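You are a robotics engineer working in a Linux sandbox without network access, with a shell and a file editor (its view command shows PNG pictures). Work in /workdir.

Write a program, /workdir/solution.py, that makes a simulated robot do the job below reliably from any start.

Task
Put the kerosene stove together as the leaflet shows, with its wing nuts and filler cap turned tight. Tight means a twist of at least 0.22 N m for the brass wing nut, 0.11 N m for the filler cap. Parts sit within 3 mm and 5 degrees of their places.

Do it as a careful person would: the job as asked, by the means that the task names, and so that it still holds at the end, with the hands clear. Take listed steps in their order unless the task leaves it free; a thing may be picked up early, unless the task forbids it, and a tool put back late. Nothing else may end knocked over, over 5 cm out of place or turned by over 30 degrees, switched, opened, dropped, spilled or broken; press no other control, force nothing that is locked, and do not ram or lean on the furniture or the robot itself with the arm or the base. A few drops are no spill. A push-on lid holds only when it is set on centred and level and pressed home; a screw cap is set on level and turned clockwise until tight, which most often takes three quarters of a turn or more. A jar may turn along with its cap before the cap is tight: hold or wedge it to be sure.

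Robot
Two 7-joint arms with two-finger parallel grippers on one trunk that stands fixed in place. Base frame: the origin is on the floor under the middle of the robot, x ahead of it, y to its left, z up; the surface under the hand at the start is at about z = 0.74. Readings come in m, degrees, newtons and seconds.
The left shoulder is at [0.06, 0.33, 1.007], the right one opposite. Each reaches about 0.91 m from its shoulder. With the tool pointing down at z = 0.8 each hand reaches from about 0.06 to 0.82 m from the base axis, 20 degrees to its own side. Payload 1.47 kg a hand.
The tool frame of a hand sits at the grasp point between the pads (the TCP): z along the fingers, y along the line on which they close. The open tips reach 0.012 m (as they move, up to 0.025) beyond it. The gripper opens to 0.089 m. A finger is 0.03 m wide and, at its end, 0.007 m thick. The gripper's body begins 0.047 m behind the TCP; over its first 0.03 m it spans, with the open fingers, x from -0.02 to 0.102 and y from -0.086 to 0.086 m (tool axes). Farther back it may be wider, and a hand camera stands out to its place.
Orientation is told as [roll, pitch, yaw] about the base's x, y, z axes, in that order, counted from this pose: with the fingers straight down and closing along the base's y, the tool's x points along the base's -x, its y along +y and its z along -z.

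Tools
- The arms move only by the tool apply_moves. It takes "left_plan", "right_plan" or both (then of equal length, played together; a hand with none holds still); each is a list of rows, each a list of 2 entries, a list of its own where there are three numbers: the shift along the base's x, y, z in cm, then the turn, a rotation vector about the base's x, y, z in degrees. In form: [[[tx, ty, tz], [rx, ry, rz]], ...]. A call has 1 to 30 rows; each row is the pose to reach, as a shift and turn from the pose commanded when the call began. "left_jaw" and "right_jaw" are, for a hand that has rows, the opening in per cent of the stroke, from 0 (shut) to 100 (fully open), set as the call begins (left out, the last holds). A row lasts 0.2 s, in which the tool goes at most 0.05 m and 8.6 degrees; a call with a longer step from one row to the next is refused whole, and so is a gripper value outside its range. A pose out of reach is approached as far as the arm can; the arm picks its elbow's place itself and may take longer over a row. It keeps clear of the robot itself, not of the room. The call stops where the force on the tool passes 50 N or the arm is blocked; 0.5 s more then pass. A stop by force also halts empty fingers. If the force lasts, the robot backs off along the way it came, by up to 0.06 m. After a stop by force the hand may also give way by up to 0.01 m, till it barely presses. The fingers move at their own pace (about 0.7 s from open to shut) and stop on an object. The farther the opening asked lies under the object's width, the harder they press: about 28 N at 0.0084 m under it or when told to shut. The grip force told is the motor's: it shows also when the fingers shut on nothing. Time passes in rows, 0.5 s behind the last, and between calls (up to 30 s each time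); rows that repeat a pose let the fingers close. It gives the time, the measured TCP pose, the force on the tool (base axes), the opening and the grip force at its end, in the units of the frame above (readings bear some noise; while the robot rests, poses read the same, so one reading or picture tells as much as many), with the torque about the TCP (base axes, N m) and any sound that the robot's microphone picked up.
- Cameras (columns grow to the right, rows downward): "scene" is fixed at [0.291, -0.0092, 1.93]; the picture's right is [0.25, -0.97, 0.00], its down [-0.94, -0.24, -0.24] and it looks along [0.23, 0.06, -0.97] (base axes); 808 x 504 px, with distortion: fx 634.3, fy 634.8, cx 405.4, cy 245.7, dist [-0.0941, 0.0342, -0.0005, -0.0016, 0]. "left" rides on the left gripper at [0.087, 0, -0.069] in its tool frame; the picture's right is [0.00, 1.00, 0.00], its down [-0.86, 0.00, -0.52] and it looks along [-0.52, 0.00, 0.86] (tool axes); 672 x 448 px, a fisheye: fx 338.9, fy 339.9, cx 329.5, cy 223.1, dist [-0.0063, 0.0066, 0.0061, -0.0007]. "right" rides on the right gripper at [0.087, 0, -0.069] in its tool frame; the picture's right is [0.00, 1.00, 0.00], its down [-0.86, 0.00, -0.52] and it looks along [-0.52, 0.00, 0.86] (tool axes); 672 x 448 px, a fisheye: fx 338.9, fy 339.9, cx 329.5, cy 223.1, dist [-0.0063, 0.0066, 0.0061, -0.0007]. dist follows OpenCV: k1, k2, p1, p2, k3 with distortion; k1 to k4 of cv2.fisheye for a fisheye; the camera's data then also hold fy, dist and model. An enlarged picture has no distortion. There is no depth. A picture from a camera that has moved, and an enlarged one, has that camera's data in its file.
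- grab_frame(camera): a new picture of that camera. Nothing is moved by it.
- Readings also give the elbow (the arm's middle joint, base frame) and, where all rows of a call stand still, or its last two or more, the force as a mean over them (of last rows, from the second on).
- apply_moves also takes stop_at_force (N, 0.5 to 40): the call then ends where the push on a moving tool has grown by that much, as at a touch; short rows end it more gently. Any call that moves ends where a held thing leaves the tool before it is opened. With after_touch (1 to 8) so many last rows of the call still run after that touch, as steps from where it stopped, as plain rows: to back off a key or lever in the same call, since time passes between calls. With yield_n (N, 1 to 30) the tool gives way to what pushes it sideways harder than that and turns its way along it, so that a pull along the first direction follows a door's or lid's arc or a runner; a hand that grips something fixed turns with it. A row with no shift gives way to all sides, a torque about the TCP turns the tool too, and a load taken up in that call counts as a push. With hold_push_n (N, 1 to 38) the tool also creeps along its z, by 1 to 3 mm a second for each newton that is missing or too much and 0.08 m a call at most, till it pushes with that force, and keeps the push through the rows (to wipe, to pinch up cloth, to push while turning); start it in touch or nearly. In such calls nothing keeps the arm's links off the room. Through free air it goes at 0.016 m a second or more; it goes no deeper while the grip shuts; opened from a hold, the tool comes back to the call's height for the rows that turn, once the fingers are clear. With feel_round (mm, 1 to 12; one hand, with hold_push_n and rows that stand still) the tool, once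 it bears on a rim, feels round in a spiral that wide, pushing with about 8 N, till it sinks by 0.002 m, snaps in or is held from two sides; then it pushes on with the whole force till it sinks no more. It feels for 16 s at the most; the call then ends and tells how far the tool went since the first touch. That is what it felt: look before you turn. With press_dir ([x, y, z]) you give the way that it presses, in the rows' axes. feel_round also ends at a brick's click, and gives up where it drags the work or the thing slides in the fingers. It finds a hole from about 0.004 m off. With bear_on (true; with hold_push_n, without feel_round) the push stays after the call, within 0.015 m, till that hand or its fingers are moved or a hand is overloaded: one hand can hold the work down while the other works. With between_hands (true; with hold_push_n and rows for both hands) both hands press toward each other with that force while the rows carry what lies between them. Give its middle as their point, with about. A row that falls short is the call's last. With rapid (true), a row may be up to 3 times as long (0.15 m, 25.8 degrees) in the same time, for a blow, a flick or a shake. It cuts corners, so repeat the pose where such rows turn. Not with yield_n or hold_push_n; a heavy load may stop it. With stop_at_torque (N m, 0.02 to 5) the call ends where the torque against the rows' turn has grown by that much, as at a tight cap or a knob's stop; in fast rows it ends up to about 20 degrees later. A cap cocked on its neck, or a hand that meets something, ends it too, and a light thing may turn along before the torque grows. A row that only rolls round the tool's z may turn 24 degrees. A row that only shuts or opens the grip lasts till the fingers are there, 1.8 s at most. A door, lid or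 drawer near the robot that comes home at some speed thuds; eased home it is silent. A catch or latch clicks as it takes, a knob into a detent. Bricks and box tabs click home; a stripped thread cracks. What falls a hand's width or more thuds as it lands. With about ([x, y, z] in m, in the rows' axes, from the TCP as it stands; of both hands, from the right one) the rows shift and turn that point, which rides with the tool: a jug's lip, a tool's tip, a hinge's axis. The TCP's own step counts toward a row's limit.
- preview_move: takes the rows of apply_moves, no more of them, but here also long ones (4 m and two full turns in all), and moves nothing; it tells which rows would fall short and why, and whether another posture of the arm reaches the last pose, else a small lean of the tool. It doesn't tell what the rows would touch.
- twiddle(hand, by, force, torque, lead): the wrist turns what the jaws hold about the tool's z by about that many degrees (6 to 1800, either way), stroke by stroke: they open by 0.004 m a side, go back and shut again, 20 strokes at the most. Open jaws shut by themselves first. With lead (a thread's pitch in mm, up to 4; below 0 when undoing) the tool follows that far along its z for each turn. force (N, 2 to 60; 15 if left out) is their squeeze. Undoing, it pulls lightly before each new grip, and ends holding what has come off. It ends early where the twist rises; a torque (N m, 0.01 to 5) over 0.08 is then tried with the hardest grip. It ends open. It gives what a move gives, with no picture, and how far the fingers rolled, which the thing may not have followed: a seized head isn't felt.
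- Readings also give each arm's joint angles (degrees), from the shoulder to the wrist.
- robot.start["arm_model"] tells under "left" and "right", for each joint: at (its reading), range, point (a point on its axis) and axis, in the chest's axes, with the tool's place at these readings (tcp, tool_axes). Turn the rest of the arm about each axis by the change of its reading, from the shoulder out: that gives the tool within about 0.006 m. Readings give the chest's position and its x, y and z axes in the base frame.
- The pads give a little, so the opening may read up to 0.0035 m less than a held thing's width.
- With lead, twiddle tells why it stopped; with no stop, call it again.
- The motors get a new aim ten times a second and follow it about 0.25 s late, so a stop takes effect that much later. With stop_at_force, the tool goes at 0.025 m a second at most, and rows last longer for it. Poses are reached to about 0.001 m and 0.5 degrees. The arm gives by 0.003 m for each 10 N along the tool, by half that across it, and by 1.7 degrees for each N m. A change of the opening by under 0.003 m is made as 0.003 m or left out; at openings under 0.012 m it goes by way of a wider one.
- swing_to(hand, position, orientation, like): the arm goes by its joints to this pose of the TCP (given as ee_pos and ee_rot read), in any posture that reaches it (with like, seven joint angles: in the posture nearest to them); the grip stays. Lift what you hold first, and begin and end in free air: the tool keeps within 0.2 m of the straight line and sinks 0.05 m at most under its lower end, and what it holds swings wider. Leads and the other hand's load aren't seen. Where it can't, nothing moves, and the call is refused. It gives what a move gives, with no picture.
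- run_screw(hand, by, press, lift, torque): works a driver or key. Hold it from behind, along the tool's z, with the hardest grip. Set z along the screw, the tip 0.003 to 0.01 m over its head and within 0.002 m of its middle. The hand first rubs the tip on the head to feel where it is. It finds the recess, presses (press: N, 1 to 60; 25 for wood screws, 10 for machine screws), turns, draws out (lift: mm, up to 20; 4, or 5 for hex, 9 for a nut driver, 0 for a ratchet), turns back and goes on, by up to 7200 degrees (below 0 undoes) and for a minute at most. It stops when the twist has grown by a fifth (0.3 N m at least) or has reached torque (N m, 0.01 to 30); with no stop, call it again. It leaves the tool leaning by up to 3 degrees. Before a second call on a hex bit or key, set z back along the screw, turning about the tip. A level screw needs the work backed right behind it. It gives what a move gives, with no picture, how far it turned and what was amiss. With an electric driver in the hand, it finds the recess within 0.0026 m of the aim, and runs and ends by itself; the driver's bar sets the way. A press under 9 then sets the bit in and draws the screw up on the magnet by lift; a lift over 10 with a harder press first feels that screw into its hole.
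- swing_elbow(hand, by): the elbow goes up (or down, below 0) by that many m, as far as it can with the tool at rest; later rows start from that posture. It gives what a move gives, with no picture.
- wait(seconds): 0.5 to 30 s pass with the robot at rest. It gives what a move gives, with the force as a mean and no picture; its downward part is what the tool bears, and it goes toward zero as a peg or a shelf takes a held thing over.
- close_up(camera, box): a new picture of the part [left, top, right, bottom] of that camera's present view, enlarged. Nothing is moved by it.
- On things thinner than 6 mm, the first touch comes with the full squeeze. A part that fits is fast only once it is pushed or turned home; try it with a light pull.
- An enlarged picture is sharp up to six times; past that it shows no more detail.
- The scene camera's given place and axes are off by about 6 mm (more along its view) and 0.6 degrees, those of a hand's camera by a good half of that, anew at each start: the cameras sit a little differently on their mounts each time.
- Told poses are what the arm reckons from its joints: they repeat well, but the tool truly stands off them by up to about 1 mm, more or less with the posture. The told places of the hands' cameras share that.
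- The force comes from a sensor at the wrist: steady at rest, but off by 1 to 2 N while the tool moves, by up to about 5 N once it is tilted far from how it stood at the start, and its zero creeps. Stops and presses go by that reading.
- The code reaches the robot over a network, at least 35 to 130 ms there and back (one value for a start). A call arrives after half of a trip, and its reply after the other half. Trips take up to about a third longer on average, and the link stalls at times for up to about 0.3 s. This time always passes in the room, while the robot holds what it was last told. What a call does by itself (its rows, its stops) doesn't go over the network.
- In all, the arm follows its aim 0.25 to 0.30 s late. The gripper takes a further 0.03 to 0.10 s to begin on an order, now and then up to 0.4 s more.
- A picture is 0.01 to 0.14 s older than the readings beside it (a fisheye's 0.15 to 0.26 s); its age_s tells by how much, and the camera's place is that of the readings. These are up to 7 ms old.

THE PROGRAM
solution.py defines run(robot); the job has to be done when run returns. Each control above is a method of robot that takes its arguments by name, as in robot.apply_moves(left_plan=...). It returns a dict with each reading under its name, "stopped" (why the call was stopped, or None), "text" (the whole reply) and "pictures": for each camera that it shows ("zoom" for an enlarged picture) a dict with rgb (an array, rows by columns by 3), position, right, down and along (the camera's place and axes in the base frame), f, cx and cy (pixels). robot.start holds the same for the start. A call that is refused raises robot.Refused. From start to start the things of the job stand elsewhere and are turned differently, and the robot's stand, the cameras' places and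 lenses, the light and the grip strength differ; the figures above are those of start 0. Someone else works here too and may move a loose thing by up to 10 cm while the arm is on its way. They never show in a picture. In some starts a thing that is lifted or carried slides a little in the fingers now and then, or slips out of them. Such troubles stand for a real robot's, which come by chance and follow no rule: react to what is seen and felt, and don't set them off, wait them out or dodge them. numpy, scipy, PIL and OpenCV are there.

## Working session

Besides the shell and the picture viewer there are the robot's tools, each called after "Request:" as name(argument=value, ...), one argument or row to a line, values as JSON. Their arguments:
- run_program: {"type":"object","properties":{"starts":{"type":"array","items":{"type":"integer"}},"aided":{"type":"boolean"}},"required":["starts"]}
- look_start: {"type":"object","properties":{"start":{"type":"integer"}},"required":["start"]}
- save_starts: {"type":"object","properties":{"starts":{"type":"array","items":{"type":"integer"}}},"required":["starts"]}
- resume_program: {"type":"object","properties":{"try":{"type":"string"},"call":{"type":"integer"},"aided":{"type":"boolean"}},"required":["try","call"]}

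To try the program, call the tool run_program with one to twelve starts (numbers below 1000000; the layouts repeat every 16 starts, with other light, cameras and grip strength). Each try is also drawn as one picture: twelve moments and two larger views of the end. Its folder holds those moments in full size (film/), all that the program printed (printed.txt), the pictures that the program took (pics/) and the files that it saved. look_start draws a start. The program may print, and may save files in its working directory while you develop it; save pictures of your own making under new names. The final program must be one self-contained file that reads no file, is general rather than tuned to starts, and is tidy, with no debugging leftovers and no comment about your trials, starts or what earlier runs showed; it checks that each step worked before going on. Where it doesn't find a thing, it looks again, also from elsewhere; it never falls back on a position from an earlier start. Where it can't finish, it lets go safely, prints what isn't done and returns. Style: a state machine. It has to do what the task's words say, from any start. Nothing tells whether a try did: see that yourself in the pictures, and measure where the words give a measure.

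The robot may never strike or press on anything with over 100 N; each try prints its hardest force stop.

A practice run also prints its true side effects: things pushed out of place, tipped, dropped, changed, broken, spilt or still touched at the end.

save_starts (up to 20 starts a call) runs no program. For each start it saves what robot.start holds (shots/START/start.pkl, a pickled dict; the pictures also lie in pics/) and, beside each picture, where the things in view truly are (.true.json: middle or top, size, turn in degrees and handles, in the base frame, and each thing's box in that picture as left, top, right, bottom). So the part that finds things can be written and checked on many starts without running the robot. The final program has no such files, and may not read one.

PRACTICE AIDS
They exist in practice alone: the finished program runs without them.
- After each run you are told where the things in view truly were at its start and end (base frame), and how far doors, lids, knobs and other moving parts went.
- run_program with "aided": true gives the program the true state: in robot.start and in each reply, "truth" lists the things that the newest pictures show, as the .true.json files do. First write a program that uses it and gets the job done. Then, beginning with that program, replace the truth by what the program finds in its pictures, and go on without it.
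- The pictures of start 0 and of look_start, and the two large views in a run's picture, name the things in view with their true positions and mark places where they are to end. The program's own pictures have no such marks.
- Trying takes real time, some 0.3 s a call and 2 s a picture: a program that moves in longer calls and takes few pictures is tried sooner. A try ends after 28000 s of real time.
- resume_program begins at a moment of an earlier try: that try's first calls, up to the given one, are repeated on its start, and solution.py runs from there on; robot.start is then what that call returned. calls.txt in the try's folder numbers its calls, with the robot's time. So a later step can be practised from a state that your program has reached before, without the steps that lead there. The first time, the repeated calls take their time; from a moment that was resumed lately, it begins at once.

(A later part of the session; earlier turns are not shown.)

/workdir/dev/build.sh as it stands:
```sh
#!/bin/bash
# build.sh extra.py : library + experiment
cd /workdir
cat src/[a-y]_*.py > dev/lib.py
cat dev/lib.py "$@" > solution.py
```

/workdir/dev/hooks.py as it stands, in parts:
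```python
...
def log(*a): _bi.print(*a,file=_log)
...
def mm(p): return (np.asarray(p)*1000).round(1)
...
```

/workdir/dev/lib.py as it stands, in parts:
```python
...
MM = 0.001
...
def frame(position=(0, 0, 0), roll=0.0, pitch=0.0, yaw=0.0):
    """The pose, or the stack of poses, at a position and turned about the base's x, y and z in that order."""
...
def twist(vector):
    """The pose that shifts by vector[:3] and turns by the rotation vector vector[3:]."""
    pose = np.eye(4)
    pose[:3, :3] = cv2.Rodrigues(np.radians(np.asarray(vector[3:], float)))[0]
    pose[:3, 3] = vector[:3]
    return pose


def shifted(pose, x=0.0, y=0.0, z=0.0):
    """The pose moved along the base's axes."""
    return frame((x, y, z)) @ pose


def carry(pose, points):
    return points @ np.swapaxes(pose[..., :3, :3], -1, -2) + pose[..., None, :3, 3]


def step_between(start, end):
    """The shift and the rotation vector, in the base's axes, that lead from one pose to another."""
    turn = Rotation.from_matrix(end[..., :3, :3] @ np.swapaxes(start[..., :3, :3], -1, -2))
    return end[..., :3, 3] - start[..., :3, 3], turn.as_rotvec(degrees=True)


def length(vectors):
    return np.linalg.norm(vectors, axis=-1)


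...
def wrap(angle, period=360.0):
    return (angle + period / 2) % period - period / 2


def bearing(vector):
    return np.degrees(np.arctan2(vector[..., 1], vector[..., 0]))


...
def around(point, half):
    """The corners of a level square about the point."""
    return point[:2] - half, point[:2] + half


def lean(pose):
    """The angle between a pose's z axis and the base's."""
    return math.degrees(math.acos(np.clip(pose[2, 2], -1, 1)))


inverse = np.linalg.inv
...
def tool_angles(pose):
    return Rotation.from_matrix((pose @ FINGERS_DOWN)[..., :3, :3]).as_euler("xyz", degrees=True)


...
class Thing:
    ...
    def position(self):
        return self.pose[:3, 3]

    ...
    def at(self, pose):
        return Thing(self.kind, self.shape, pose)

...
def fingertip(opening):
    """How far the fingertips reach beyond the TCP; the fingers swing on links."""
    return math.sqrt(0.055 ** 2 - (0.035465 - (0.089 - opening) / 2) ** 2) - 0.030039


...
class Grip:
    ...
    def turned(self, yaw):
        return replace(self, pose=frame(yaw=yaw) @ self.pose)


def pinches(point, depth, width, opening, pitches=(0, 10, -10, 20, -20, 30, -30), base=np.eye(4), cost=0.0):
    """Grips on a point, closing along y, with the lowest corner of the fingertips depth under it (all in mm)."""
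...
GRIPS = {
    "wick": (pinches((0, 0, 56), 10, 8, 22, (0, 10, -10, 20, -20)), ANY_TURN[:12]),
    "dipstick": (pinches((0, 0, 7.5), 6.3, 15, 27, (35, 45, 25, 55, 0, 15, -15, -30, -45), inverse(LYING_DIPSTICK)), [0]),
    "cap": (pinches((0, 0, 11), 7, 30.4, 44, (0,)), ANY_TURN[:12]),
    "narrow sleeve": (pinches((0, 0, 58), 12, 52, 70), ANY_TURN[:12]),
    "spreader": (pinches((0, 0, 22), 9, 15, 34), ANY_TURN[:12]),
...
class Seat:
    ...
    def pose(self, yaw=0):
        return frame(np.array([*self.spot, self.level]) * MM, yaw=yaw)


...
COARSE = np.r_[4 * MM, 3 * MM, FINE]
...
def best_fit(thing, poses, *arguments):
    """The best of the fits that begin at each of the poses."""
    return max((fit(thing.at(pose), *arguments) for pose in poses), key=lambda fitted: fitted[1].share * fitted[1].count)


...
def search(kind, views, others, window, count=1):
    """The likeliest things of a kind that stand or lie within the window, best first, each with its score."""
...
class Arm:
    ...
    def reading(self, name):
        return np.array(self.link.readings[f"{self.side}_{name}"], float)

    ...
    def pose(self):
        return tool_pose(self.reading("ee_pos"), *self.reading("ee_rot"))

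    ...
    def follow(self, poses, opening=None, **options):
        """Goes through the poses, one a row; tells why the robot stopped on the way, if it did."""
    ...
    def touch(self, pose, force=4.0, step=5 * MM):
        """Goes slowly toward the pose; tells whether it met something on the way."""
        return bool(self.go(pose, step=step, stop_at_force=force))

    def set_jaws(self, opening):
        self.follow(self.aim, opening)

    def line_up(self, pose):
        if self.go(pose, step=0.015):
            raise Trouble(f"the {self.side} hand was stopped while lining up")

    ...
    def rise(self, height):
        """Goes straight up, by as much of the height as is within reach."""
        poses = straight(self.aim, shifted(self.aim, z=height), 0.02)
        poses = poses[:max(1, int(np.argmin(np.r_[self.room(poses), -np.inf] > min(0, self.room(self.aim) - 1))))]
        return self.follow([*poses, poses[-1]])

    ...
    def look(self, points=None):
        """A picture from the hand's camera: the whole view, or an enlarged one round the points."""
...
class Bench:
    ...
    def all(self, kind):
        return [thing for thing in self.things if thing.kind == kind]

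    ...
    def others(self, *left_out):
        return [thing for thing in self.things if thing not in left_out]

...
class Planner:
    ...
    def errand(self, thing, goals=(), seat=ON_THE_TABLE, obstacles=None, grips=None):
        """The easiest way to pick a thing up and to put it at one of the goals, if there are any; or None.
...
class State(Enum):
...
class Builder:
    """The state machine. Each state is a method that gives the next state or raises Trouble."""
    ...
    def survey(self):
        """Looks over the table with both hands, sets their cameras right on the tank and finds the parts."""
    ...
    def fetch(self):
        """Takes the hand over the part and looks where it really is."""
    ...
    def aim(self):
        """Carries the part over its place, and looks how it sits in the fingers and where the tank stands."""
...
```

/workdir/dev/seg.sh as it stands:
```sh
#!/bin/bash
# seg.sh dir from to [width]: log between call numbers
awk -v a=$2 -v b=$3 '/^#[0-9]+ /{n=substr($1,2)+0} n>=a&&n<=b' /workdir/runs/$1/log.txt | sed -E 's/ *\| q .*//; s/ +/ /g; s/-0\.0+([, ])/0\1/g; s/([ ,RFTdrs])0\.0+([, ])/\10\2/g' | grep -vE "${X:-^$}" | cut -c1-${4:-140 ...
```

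```bash
cd /workdir; cat > dev/e22.py <<'E'

def run(robot):
    b=Builder(robot); b.survey(); b.seats=[]; B=b.bench
    for top,d in ((20,0),(20,5),(24,-5),(16,7),(24,0)):
        p=B.all('plate')[0]
        e=b.errand=b.planner.errand(p,p.pose[None]); e.grip=e.grip.turned(d); arm=e.arm; log('=====',top,d)
        try:
            while b.fetch() is not State.PICK: pass
            goal=p.pose@e.grip.pose
            arm.line_up(shifted(goal,z=0.095)); arm.touch(shifted(goal,z=-0.005)); arm.set_jaws(0); w=arm.opening; flat=arm.aim
            ok=lambda:abs(arm.opening-w)<0.004
            across=frame(p.position,yaw=bearing(p.position-arm.aim[:3,3]))
            tipped=lambda pose,hinge,angle:across@frame((hinge,0,0),pitch=angle)@frame((-hinge,0,0))@inverse(across)@pose
            for a in range(0,top,4): arm.follow(tipped(flat,-0.055,a+np.array([1,2,3,4.])))
            base=arm.aim; held=inverse(arm.pose)@tipped(p.pose,0.12,3)
            arm.follow([shifted(base,z=z*MM) for z in (2,4,7,10,14,18,22,26,30,35,40,40,40)])
            def see():
                t=p.at(arm.pose@held); pads=arm.pose@frame((0,0,0.02)); v=arm.look()
                r=best_fit(t,[pads@frame((0,0,z*MM),roll=a)@inverse(pads)@t.pose for a in (0,-2,2,-4,4,-7,7) for z in (-4,0,4)],[v],[],(2*MM,2*MM,2*MM,4,2,2),pads,COARSE)
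                loc=inverse(frame(r[0][:3,3])@twist(np.r_[0,0,0,step_between(p.pose,r[0])[1]])@frame(yaw=bearing(across[:3,0])))@arm.pose
                tips=carry(loc,np.array([[0,s*arm.opening/2,fingertip(arm.opening)] for s in (-1,1)]))
                log('  rel',round(180-lean(loc),1),'tips',mm(tips[:,[0,2]]).tolist(),r[1])
            if ok(): see()
            for h in (20,48):
                if ok(): arm.follow([shifted(base,z=(40+z*h)*MM) for z in (1,1,0,0,1,0,1,0,0,0)])
            if ok(): arm.follow([shifted(base,z=(40+z*110)*MM) for z in (1,1,0,0,1,1,0,0,0)],rapid=True)
            if ok(): see()
            if ok():
                arm.touch(shifted(base,z=0.001),8)
            arm.set_jaws(0.07); arm.rise(0.09)
        except Trouble as t: log('>>',t)
        v=arm.look(); f=search('plate',[v],B.others(p),around(p.position,0.08))
        if f: p.pose=f[0][1].pose
E
dev/build.sh dev/hooks.py dev/e22.py
```

```text
(no output)
```

Request:
run_program(
  starts=[33,36],
)

```text
start 33: the program ran to its end; ended at 218 s after 120 calls; force stops 0; side effects: none; picture: runs/034_start33/film.png
truly, at the start (base frame, m): stove tank middle [0.411, 0.009, 0.845], turned -88.0 degrees; stove wick middle [0.299, 0.357, 0.778], turned -89.0 degrees; stove wick middle [0.299, 0.325, 0.778], turned -89.0 degrees; stove wick middle [0.299, 0.293, 0.778], turned -89.0 degrees; stove wick middle [0.3, 0.261, 0.778], turned -89.0 degrees; stove wick middle [0.3, 0.229, 0.778], turned -89.0 degrees; stove wick middle [0.3, 0.197, 0.778], turned -89.0 degrees; fuel dipstick middle [0.233, 0.414, 0.746], turned -82.0 degrees; narrow flame sleeve middle [0.406, -0.406, 0.774], turned 67.0 degrees; flame spreader middle [0.501, -0.43, 0.754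], turned 51.0 degrees; wide flame sleeve middle [0.284, -0.437, 0.779], turned -92.0 degrees; stove chimney middle [0.301, -0.273, 0.782], turned -112.0 degrees; stove top plate middle [0.553, 0.31, 0.746], turned -166.0 degrees; pan ring middle [0.518, -0.229, 0.76], turned -84.0 degrees; brass wing nut middle [0.301, 0.428, 0.749], turned -2.0 degrees; brass wing nut middle [0.243, 0.109, 0.749], turned -87.0 degrees
truly, at the end (base frame, m): stove tank middle [0.411, 0.009, 0.845], turned -88.0 degrees; stove wick middle [0.299, 0.357, 0.778], turned -89.0 degrees; stove wick middle [0.299, 0.325, 0.778], turned -89.0 degrees; stove wick middle [0.299, 0.293, 0.778], turned -89.0 degrees; stove wick middle [0.3, 0.261, 0.778], turned -89.0 degrees; stove wick middle [0.3, 0.229, 0.778], turned -89.0 degrees; stove wick middle [0.3, 0.197, 0.778], turned -89.0 degrees; fuel dipstick middle [0.233, 0.414, 0.746], turned -82.0 degrees; narrow flame sleeve middle [0.406, -0.406, 0.774], turned 67.0 degrees; flame spreader middle [0.501, -0.43, 0.754], turned 51.0 degrees; wide flame sleeve middle [0.284, -0.437, 0.779], turned -92.0 degrees; stove chimney middle [0.301, -0.273, 0.782], turned -112.0 degrees; stove top plate middle [0.602, 0.303, 0.746], turned -168.0 degrees; pan ring middle [0.518, -0.229, 0.76], turned -84.0 degrees; brass wing nut middle [0.301, 0.428, 0.749], turned -2.0 degrees; brass wing nut middle [0.243, 0.109, 0.749], turned -87.0 degrees

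start 36: the program ran to its end; ended at 216 s after 119 calls; force stops 0; side effects: none; picture: runs/034_start36/film.png
truly, at the start (base frame, m): stove tank middle [0.498, 0.05, 0.845], turned -94.0 degrees; stove wick middle [0.342, 0.406, 0.778], turned -88.0 degrees; stove wick middle [0.342, 0.374, 0.778], turned -88.0 degrees; stove wick middle [0.343, 0.342, 0.778], turned -88.0 degrees; stove wick middle [0.344, 0.31, 0.778], turned -88.0 degrees; stove wick middle [0.345, 0.278, 0.778], turned -88.0 degrees; stove wick middle [0.346, 0.246, 0.778], turned -88.0 degrees; fuel dipstick middle [0.312, 0.467, 0.746], turned 71.0 degrees; narrow flame sleeve middle [0.463, -0.431, 0.774], turned 41.0 degrees; flame spreader middle [0.551, -0.403, 0.754], turned 112.0 degrees; wide flame sleeve middle [0.342, -0.399, 0.779], turned 42.0 degrees; stove chimney middle [0.335, -0.161, 0.782], turned -95.0 degrees; stove top plate middle [0.583, 0.352, 0.746], turned -77.0 degrees; pan ring middle [0.552, -0.216, 0.76], turned -95.0 degrees; brass wing nut middle [0.409, 0.457, 0.749], turned -62.0 degrees; brass wing nut middle [0.33, 0.099, 0.749], turned 156.0 degrees
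truly, at the end (base frame, m): stove tank middle [0.498, 0.05, 0.845], turned -94.0 degrees; stove wick middle [0.342, 0.406, 0.778], turned -88.0 degrees; stove wick middle [0.342, 0.374, 0.778], turned -88.0 degrees; stove wick middle [0.343, 0.342, 0.778], turned -88.0 degrees; stove wick middle [0.344, 0.31, 0.778], turned -88.0 degrees; stove wick middle [0.345, 0.278, 0.778], turned -88.0 degrees; stove wick middle [0.346, 0.246, 0.778], turned -88.0 degrees; fuel dipstick middle [0.312, 0.467, 0.746], turned 71.0 degrees; narrow flame sleeve middle [0.463, -0.431, 0.774], turned 41.0 degrees; flame spreader middle [0.551, -0.403, 0.754], turned 112.0 degrees; wide flame sleeve middle [0.342, -0.399, 0.779], turned 42.0 degrees; stove chimney middle [0.335, -0.161, 0.782], turned -95.0 degrees; stove top plate middle [0.633, 0.323, 0.746], turned -77.0 degrees; pan ring middle [0.552, -0.216, 0.76], turned -95.0 degrees; brass wing nut middle [0.409, 0.457, 0.749], turned -62.0 degrees; brass wing nut middle [0.33, 0.099, 0.749], turned 156.0 degrees
```

```bash
cd /workdir; for s in 33 36; do X='^== |review|find_near|best_fit|search|jaw=(20|73|33|78)|[lr]1 P|force=' dev/seg.sh 034_start$s 43 200 125 | sed -E 's/ t[0-9]+//; s/P[-0-9.]+,[-0-9.]+,/z/' | cut -c1-90; done
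```

```text
#50 l1 jaw=0 z762.6 R-1.2,0.1,73.7 F0.2,-0.7,3.0 T0.32,0.29,0.08 w57.7/28
#51 l4 z764.0 R-4.4,0,73.7 F1.5,-0.6,2.3 T0.21,0.75,0.08 w58.0/28
#52 l4 z766.1 R-8.2,-0.1,73.6 F1.7,-0.1,2.4 T0.20,0.66,-0.01 w58.3/28
#53 l4 z768.7 R-12.6,-0.1,73.6 F-0.7,0.7,3.6 T0.08,0.46,-0.02 w58.9/28
#54 l4 z770.4 R-16.5,0,73.7 F0.6,0,4.2 T0.22,0.53,-0.03 w58.3/28
#55 l4 z771.6 R-21.7,0.2,73.7 F-0.4,0.2,0.3 T-0.01,-0.03,0.01 w0.0/22 the held thing left 
#56 l13 z811.9 R-21.7,0.1,73.7 F-0.7,0.4,0 T-0.05,-0.08,0.01 w0.0/23
#58 l6 z901.7 R-21.7,0.1,73.7 F-0.4,0.4,0.3 T-0.04,-0.02,0 w69.9/0
===== 20 5
#65 l1 jaw=0 z762.2 R-1.1,-0.1,78.3 F-0.2,-0.2,1.4 T-0.07,-0.14,0.11 w59.2/28
#66 l4 z763.7 R-3.9,-0.1,78.5 F0.2,0.4,2.9 T0.12,0.66,0.07 w59.7/28
#67 l4 z766.4 R-8.4,-0.2,78.4 F-0.5,0.4,3.9 T0.22,0.61,0.04 w60.0/27
#68 l4 z767.7 R-13.5,-0.1,78.2 F-0.2,0,1.0 T0.04,0,0.01 w0.0/23 the held thing left the to
#69 l4 z769.4 R-17.3,-0.3,78.3 F-0.9,0.2,0.3 T-0.03,-0.08,0 w0.0/23
#70 l4 z770.9 R-21.3,-0.1,78.3 F-0.6,0.6,0.6 T-0.05,-0.05,0.01 w0.0/23
#71 l13 z811.4 R-21.3,-0.1,78.3 F-0.6,0.4,0.2 T-0.04,-0.07,0 w0.0/22
#73 l6 z901.9 R-21.3,-0.1,78.3 F-0.5,0.5,0.3 T-0.05,-0.05,-0.01 w69.9/0
===== 24 -5
#80 l1 jaw=0 z762.2 R-1.1,0.1,68.1 F0.5,-0.3,1.7 T0.16,0.08,0.03 w58.9/27
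#81 l4 z764.1 R-4.4,0,68.1 F1.6,0.1,2.1 T0.17,0.52,0.01 w59.2/27
#82 l4 z766.4 R-8.5,0.1,68.1 F1.0,-0.7,2.6 T0.21,0.45,0.01 w59.7/28
#83 l4 z767.8 R-13.4,0.1,67.9 F-1.1,0.2,2.8 T-0.06,0,0.01 w0.0/23 the held thing left the 
#84 l4 z769.1 R-17.0,0.2,67.9 F-0.4,0.6,0.2 T-0.06,-0.02,-0.01 w0.0/23
#85 l4 z771.6 R-21.2,0,68.1 F-0.7,0.4,0.5 T-0.04,-0.07,0 w0.0/23
#86 l4 z772.9 R-25.1,0,68.1 F-0.8,0.4,0.1 T-0.04,-0.10,0.02 w0.0/22
#87 l13 z812.5 R-25.1,0,68.1 F-0.5,0.5,0.3 T-0.04,-0.04,0.01 w0.0/23
#89 l6 z903.1 R-25.1,0,68.1 F-0.7,0.7,0.4 T-0.08,-0.06,-0.01 w69.9/0
===== 16 7
#96 l1 jaw=0 z762.4 R-1.2,0,79.2 F-0.1,0.3,2.8 T0.01,0.24,0.11 w59.7/27
#97 l4 z763.7 R-4.3,-0.1,79.2 F0.3,0.2,3.0 T0.08,0.65,0.16 w60.0/28
#98 l4 z766.1 R-8.6,-0.1,79.1 F0.1,-0.5,3.7 T0.20,0.70,0.05 w60.3/28
#99 l4 z768.2 R-11.5,-0.1,79.2 F0.6,0.8,1.0 T-0.11,0.06,0.02 w0.0/21 the held thing left t
#100 l4 z770.5 R-17.8,-0.2,79.0 F-0.3,0.2,0.3 T-0.02,-0.03,0 w0.0/21
#101 l13 z810.3 R-17.8,-0.2,79.0 F-0.3,0.2,0.2 T-0.03,-0.03,0 w0.0/21
#103 l6 z900.0 R-17.8,-0.2,79.0 F-0.4,0.1,0.4 T-0.01,-0.03,0.02 w69.9/0
===== 24 0
#110 l1 jaw=0 z762.6 R-1.6,0,117.0 F-1.2,0.1,4.1 T-0.30,0.47,0 w58.9/28
#111 l4 z764.1 R-4.7,0.1,117.1 F1.7,0.8,2.6 T-0.38,0.57,0.09 w59.2/28
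#112 l4 z766.6 R-8.8,0.1,117.1 F0.5,1.3,3.6 T-0.35,0.59,-0.16 w59.7/28
#113 l4 z768.4 R-12.4,0.3,116.9 F0.6,0.9,2.9 T-0.38,0.63,-0.01 w59.7/28
#114 l4 z770.6 R-15.5,0.4,117.0 F-0.1,0.1,0.5 T-0.01,-0.02,0.01 w0.0/20 the held thing lef
#115 l4 z771.8 R-21.8,0,117.0 F-0.2,0.1,0.3 T-0.01,-0.01,0.02 w0.0/19
#116 l4 z773.2 R-26.0,-0.1,117.0 F-0.1,0.5,0.5 T-0.05,0.02,0.01 w0.0/20
#117 l13 z813.1 R-26.0,0,117.0 F-0.2,0.4,0.2 T-0.04,-0.03,0 w0.0/20
#119 l6 z903.5 R-26.0,0,117.0 F-0.1,0.2,0 T-0.01,-0.01,0.02 w69.9/0
#49 l1 jaw=0 z762.1 R-1.2,0.2,57.7 F-0.4,0.4,3.5 T0.13,0.39,-0.06 w59.2/27
#50 l4 z763.6 R-4.3,-0.1,57.6 F1.0,-0.1,3.1 T0.29,0.62,-0.10 w59.5/28
#51 l4 z766.0 R-8.5,0.1,57.8 F1.2,-0.5,1.6 T0.32,0.46,-0.02 w60.2/28
#52 l4 z767.3 R-13.4,0,57.8 F-0.8,-0.5,1.7 T0,0.03,-0.01 w0.0/17 the held thing left the t
#53 l4 z769.4 R-17.5,0.2,57.8 F0.2,-0.3,0.2 T0.04,0.04,0 w0.0/16
#54 l4 z771.1 R-21.3,0.1,57.9 F0.1,-0.3,0 T0.04,0.01,0.01 w0.0/16
#55 l13 z811.2 R-21.2,0.1,57.9 F0.2,-0.1,0 T0.02,0.02,-0.01 w0.0/16
#57 l6 z901.3 R-21.3,0.1,57.9 F0.1,-0.2,0 T0.03,0.01,0 w70.1/0
===== 20 5
#64 l1 jaw=0 z762.7 R-1.3,0.1,62.8 F-1.1,0,5.0 T0.18,0.47,-0.03 w57.6/28
#65 l4 z764.1 R-4.5,-0.1,62.7 F1.3,-0.9,0.9 T0.35,0.46,-0.02 w57.9/28
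#66 l4 z766.0 R-8.2,-0.1,62.7 F1.2,-0.8,1.9 T0.42,0.56,-0.02 w58.2/28
#67 l4 z769.5 R-13.0,-0.1,62.9 F0.2,0,0.3 T0,0.03,-0.01 w0.0/20 the held thing left the to
#68 l4 z770.2 R-17.6,0.4,62.6 F0.1,-0.5,-0.1 T0.07,0.02,0 w0.0/21
#69 l4 z772.0 R-21.3,0.3,62.6 F0.2,-0.2,-0.4 T0.04,-0.01,0 w0.0/21
#70 l13 z812.0 R-21.3,0.2,62.6 F0.3,-0.1,-0.2 T0,0.03,0 w0.0/21
#72 l6 z902.5 R-21.3,0.2,62.6 F0.2,-0.4,-0.1 T0.06,0.02,0.02 w70.1/0
===== 24 -5
#79 l1 jaw=0 z761.9 R-1.2,0,52.7 F-1.3,0.2,3.3 T0,0.17,0.08 w59.5/28
#80 l4 z763.9 R-4.6,0,52.7 F0.7,-1.1,1.4 T0.41,0.55,0.07 w60.2/28
#81 l4 z766.2 R-8.6,0.2,52.8 F0.5,-0.5,1.5 T0.47,0.38,-0.01 w60.5/28
#82 l4 z769.1 R-12.7,0,53.0 F0.2,-0.1,-0.4 T0.02,0.02,-0.01 w0.0/23 the held thing left th
#83 l4 z770.8 R-17.3,-0.3,52.6 F0.4,-0.1,0.1 T0.02,0.05,-0.01 w0.0/22
#84 l4 z772.3 R-21.6,0.1,52.5 F-0.1,-0.1,0.3 T0.03,-0.01,0.02 w0.0/22
#85 l4 z774.3 R-25.3,0.1,52.6 F0.1,0,0.2 T0.01,0.02,-0.01 w0.0/22
#86 l13 z813.4 R-25.3,0.2,52.7 F0,0.0,0 T0.01,-0.01,0 w0.0/22
#88 l6 z903.9 R-25.3,0,52.7 F0.3,-0.2,0 T0.04,0.03,-0.01 w70.1/0
===== 16 7
#95 l1 jaw=0 z761.9 R-1.1,-0.1,65.2 F-1.1,-0.1,4.8 T0.20,0.37,0.05 w58.2/28
#96 l4 z764.0 R-4.8,-0.1,64.9 F2.1,-0.7,1.8 T0.22,0.47,-0.04 w58.9/28
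#97 l4 z765.9 R-8.4,-0.1,64.7 F1.0,-0.5,2.8 T0.27,0.44,-0.02 w59.2/28
#98 l4 z767.6 R-13.5,0,64.8 F-0.7,-0.1,1.8 T0.03,-0.01,-0.01 w0.0/22 the held thing left t
#99 l4 z769.3 R-17.2,0.2,64.8 F0.4,-0.1,0.1 T0.02,0.06,-0.01 w0.0/23
#100 l13 z809.4 R-17.2,0.2,64.8 F0.1,-0.3,0.1 T0.05,0.01,0.01 w0.0/23
#102 l6 z900.0 R-17.3,0.2,64.8 F0.2,-0.2,0.2 T0.03,0.03,0 w70.1/0
===== 24 0
#109 l1 jaw=0 z761.9 R-1.2,0.2,57.8 F1.2,-0.2,3.1 T0.36,0.65,-0.02 w59.2/28
#110 l4 z763.7 R-4.2,0,57.8 F1.8,-0.6,2.3 T0.38,0.61,-0.06 w59.2/28
#111 l4 z766.2 R-8.5,-0.1,58.0 F1.1,-0.1,3.0 T0.25,0.53,-0.01 w59.5/28
#112 l4 z769.9 R-12.4,0,58.0 F0.3,-0.1,0.1 T0.03,0.03,-0.01 w0.0/22 the held thing left th
#113 l4 z770.4 R-17.6,-0.2,57.7 F0.5,-0.3,0 T0.05,0.07,0 w0.0/23
#114 l4 z771.6 R-21.6,-0.1,57.8 F0,-0.6,0 T0.08,0.01,0.03 w0.0/22
#115 l4 z773.6 R-25.6,-0.4,57.7 F0.1,-0.1,0.4 T0.04,0.03,-0.01 w0.0/22
#116 l13 z814.1 R-25.6,-0.4,57.7 F0.3,-0.2,-0.1 T0.03,0.02,-0.01 w0.0/23
#118 l6 z903.6 R-25.6,-0.4,57.7 F0.2,0,0.2 T0.01,0.04,-0.01 w70.1/0
```

```bash
cd /workdir; cat > dev/e22.py <<'E'

def run(robot):
    b=Builder(robot); b.survey(); b.seats=[]; B=b.bench; p=B.all('plate')[0]; home=p.position.copy()
    radial=lambda roll:pinches((0, 0, 1), 1, 58, 65, (0,), frame((0, -90 * MM, 0.7 * MM), roll=roll))
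    for n,roll in enumerate([0,-0.7,-1.5,0.4]*4):
        GRIPS['plate']=(radial(roll),range(0,360,20))
        e=b.errand=b.planner.errand(p,p.pose[None],grips=None); arm=e.arm
        if n>=8: e.grip=e.grip.turned(20)
        try:
            while b.fetch() is not State.PICK: pass
            goal=p.pose@e.grip.pose
            arm.line_up(shifted(goal,z=0.012)); arm.touch(shifted(goal,z=-0.005)); arm.set_jaws(0); w=arm.opening; base=arm.aim; T=arm.reading('wrist_torque'); F=arm.reading('ft_force')
            ok=lambda:abs(arm.opening-w)<0.0012
            arm.follow([shifted(base,z=z*MM) for z in (1,2,4,7,10,14,18,22,25,25)]); score=0+ok()
            for h in (20,48):
                if ok(): arm.follow([shifted(base,z=(25+z*h)*MM) for z in (1,1,0,0,1,0,1,0,0,0)]); score+=ok()
            for h in (90,140):
                if ok(): arm.follow([shifted(base,z=(25+z*h)*MM) for z in (1,1,0,0,1,1,0,0,0)],rapid=True); score+=ok()
            log('=====',roll,'yaw',round(wrap(arm.yaw-bearing(p.pose[:3,0]),20),1),'R',tool_angles(base).round(1),'w',round(w*1000,1),round(arm.opening*1000,1),'F',F[2],'T',round(length(T[:2]),2),'score',score)
            if arm.opening>0.05: arm.touch(shifted(base,z=0.001),8)
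            arm.set_jaws(0.066); arm.rise(0.09)
        except Trouble as t: log('>>',t)
        if score<5:
            v=arm.look(); f=search('plate',[v],B.others(p),around(p.position,0.08))
            if f: p.pose=f[0][1].pose
E
dev/build.sh dev/hooks.py dev/e22.py
```

```text
(no output)
```

Request:
run_program(
  starts=[33,40],
)

```text
start 33: the program ran to its end; ended at 470 s after 262 calls; force stops 0; side effects: stove plate was dropped, not set down; picture: runs/035_start33/film.png
truly, at the start (base frame, m): stove tank middle [0.411, 0.009, 0.845], turned -88.0 degrees; stove wick middle [0.299, 0.357, 0.778], turned -89.0 degrees; stove wick middle [0.299, 0.325, 0.778], turned -89.0 degrees; stove wick middle [0.299, 0.293, 0.778], turned -89.0 degrees; stove wick middle [0.3, 0.261, 0.778], turned -89.0 degrees; stove wick middle [0.3, 0.229, 0.778], turned -89.0 degrees; stove wick middle [0.3, 0.197, 0.778], turned -89.0 degrees; fuel dipstick middle [0.233, 0.414, 0.746], turned -82.0 degrees; narrow flame sleeve middle [0.406, -0.406, 0.774], turned 67.0 degrees; flame spreader middle [0.501, -0.43, 0.754], turned 51.0 degrees; wide flame sleeve middle [0.284, -0.437, 0.779], turned -92.0 degrees; stove chimney middle [0.301, -0.273, 0.782], turned -112.0 degrees; stove top plate middle [0.553, 0.31, 0.746], turned -166.0 degrees; pan ring middle [0.518, -0.229, 0.76], turned -84.0 degrees; brass wing nut middle [0.301, 0.428, 0.749], turned -2.0 degrees; brass wing nut middle [0.243, 0.109, 0.749], turned -87.0 degrees
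truly, at the end (base frame, m): stove tank middle [0.411, 0.009, 0.845], turned -88.0 degrees; stove wick middle [0.29, 0.357, 0.778], turned -87.0 degrees; stove wick middle [0.292, 0.325, 0.778], turned -88.0 degrees; stove wick middle [0.293, 0.293, 0.778], turned -88.0 degrees; stove wick middle [0.295, 0.261, 0.778], turned -87.0 degrees; stove wick middle [0.296, 0.229, 0.778], turned -88.0 degrees; stove wick middle [0.297, 0.197, 0.778], turned -88.0 degrees; fuel dipstick middle [0.233, 0.414, 0.746], turned -82.0 degrees; narrow flame sleeve middle [0.406, -0.406, 0.774], turned 67.0 degrees; flame spreader middle [0.501, -0.43, 0.754], turned 51.0 degrees; wide flame sleeve middle [0.284, -0.437, 0.779], turned -92.0 degrees; stove chimney middle [0.301, -0.273, 0.782], turned -112.0 degrees; stove top plate middle [0.439, 0.319, 0.746], turned -168.0 degrees; pan ring middle [0.518, -0.229, 0.76], turned -84.0 degrees; brass wing nut middle [0.301, 0.428, 0.749], turned -2.0 degrees; brass wing nut middle [0.243, 0.109, 0.749], turned -87.0 degrees
#154 The rack stands elsewhere now.

start 40: the program ran to its end; ended at 486 s after 263 calls; force stops 0; side effects: stove plate was dropped, not set down; picture: runs/035_start40/film.png
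truly, at the start (base frame, m): stove tank middle [0.505, 0.015, 0.845], turned -89.0 degrees; stove wick middle [0.376, 0.421, 0.778], turned -81.0 degrees; stove wick middle [0.381, 0.39, 0.778], turned -81.0 degrees; stove wick middle [0.385, 0.358, 0.778], turned -81.0 degrees; stove wick middle [0.39, 0.327, 0.778], turned -81.0 degrees; stove wick middle [0.395, 0.295, 0.778], turned -81.0 degrees; stove wick middle [0.4, 0.263, 0.778], turned -81.0 degrees; fuel dipstick middle [0.332, 0.453, 0.746], turned 117.0 degrees; narrow flame sleeve middle [0.397, -0.494, 0.774], turned -129.0 degrees; flame spreader middle [0.617, -0.436, 0.754], turned -27.0 degrees; wide flame sleeve middle [0.408, -0.353, 0.779], turned -80.0 degrees; stove chimney middle [0.386, -0.186, 0.782], turned -89.0 degrees; stove top plate middle [0.617, 0.37, 0.746], turned -119.0 degrees; pan ring middle [0.594, -0.24, 0.76], turned -98.0 degrees; brass wing nut middle [0.342, -0.086, 0.749], turned -64.0 degrees; brass wing nut middle [0.314, 0.25, 0.749], turned 94.0 degrees
truly, at the end (base frame, m): stove tank middle [0.505, 0.015, 0.845], turned -89.0 degrees; stove wick middle [0.376, 0.421, 0.778], turned -81.0 degrees; stove wick middle [0.381, 0.39, 0.778], turned -81.0 degrees; stove wick middle [0.385, 0.358, 0.778], turned -81.0 degrees; stove wick middle [0.39, 0.327, 0.778], turned -81.0 degrees; stove wick middle [0.395, 0.295, 0.778], turned -81.0 degrees; stove wick middle [0.4, 0.263, 0.778], turned -81.0 degrees; fuel dipstick middle [0.332, 0.453, 0.746], turned 117.0 degrees; narrow flame sleeve middle [0.397, -0.494, 0.774], turned -129.0 degrees; flame spreader middle [0.617, -0.436, 0.754], turned -27.0 degrees; wide flame sleeve middle [0.408, -0.353,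 0.779], turned -80.0 degrees; stove chimney middle [0.386, -0.186, 0.782], turned -89.0 degrees; stove top plate middle [0.673, 0.333, 0.746], turned -117.0 degrees; pan ring middle [0.594, -0.24, 0.76], turned -98.0 degrees; brass wing nut middle [0.314, 0.25, 0.749], turned 94.0 degrees; brass wing nut middle [0.339, -0.022, 0.749], turned -80.0 degrees
```

```bash
cd /workdir; grep -hE "^(=====|>>)" runs/035_start*/log.txt
```

```text
===== 0 yaw -0.1 R [ 0.1 -0.  73.7] w 57.1 0.0 F 6.1 T 0.46 score 2
===== -0.7 yaw -0.3 R [-0.7 -0.1 73.2] w 57.7 0.0 F 3.9 T 0.61 score 4
===== -1.5 yaw 0.1 R [-1.4 -0.  73.1] w 57.7 0.0 F 3.8 T 0.08 score 4
===== 0.4 yaw 0.1 R [ 0.  -0.  71.7] w 57.1 0.0 F 4.1 T 0.24 score 4
===== 0 yaw -0.1 R [ 0.1  0.  69.1] w 57.1 0.0 F 5.0 T 0.22 score 4
===== -0.7 yaw -0.5 R [-0.6  0.  69.7] w 57.7 0.0 F 5.1 T 0.09 score 4
===== -1.5 yaw -0.2 R [-2.5  0.1 88.9] w 3.5 2.3 F 8.6 T 0.1 score 3
===== 0.4 yaw 0.1 R [ 0.6 -0.  88.9] w 3.5 2.3 F 12.1 T 0.23 score 1
>> The rack stands elsewhere now.
===== 0 yaw -0.1 R [  0.    0.1 168.7] w 57.1 0.0 F 3.3 T 0.3 score 2
===== -0.7 yaw -0.1 R [ -0.5  -0.1 109. ] w 57.7 0.0 F 5.3 T 0.29 score 4
===== -1.5 yaw -0.3 R [ -1.3  -0.  107.1] w 57.7 0.0 F 5.8 T 0.56 score 4
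===== 0.4 yaw 0.3 R [  0.3  -0.  -12.9] w 57.1 0.0 F 4.3 T 0.49 score 1
===== 0 yaw 0.0 R [  0.   -0.  -12.9] w 57.1 0.0 F 1.4 T 0.59 score 4
===== -0.7 yaw -0.2 R [ -0.1  -0.  107.5] w 57.1 0.0 F 7.3 T 0.89 score 4
===== -1.5 yaw -0.1 R [ -1.3  -0.2 111.7] w 57.7 0.0 F 5.8 T 0.37 score 3
===== 0.4 yaw -0.1 R [  0.2   0.1 112. ] w 57.1 0.0 F 5.8 T 0.43 score 1
===== 0 yaw -0.0 R [ 0.  -0.2 60.5] w 57.6 57.3 F 4.3 T 0.07 score 5
===== -0.7 yaw 0.2 R [-0.7  0.3 61. ] w 57.6 57.3 F 4.7 T 0.92 score 5
===== -1.5 yaw -0.0 R [-1.8  0.3 60.9] w 57.6 57.6 F 4.6 T 0.65 score 5
===== 0.4 yaw -0.2 R [ 0.3 -0.2 60.2] w 57.3 57.3 F 2.6 T 0.4 score 5
===== 0 yaw 0.4 R [-0.1 -0.  60.1] w 57.6 0.0 F 3.4 T 0.46 score 1
===== -0.7 yaw -0.2 R [-0.4  0.1 59.6] w 57.6 57.3 F 5.1 T 0.28 score 5
===== -1.5 yaw 0.2 R [-1.5 -0.1 59.8] w 57.6 57.6 F 4.6 T 0.3 score 5
===== 0.4 yaw -0.2 R [-0.1  0.1 59.8] w 57.3 57.3 F 5.3 T 0.54 score 5
===== 0 yaw 0.1 R [ 0. -0. 80.] w 57.3 57.3 F 5.3 T 0.55 score 5
===== -0.7 yaw 0.2 R [-0.6  0.3 80.1] w 57.6 57.6 F 2.7 T 0.21 score 5
===== -1.5 yaw -0.0 R [-1.4 -0.  80.3] w 57.6 57.6 F 3.7 T 0.21 score 5
===== 0.4 yaw 0.0 R [-0.1 -0.  80.3] w 57.6 0.0 F 5.4 T 0.23 score 4
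===== 0 yaw -0.0 R [   0.1   -0.  -117.2] w 57.3 0.0 F 3.4 T 0.21 score 4
===== -0.7 yaw 0.4 R [  -0.6   -0.  -117.5] w 57.6 0.0 F 5.1 T 0.5 score 4
===== -1.5 yaw -0.2 R [ -1.5  -0.1 -37.9] w 57.6 57.6 F 3.9 T 0.28 score 5
===== 0.4 yaw 0.2 R [   0.2   -0.1 -117.9] w 57.3 0.0 F 2.1 T 0.48 score 4
```

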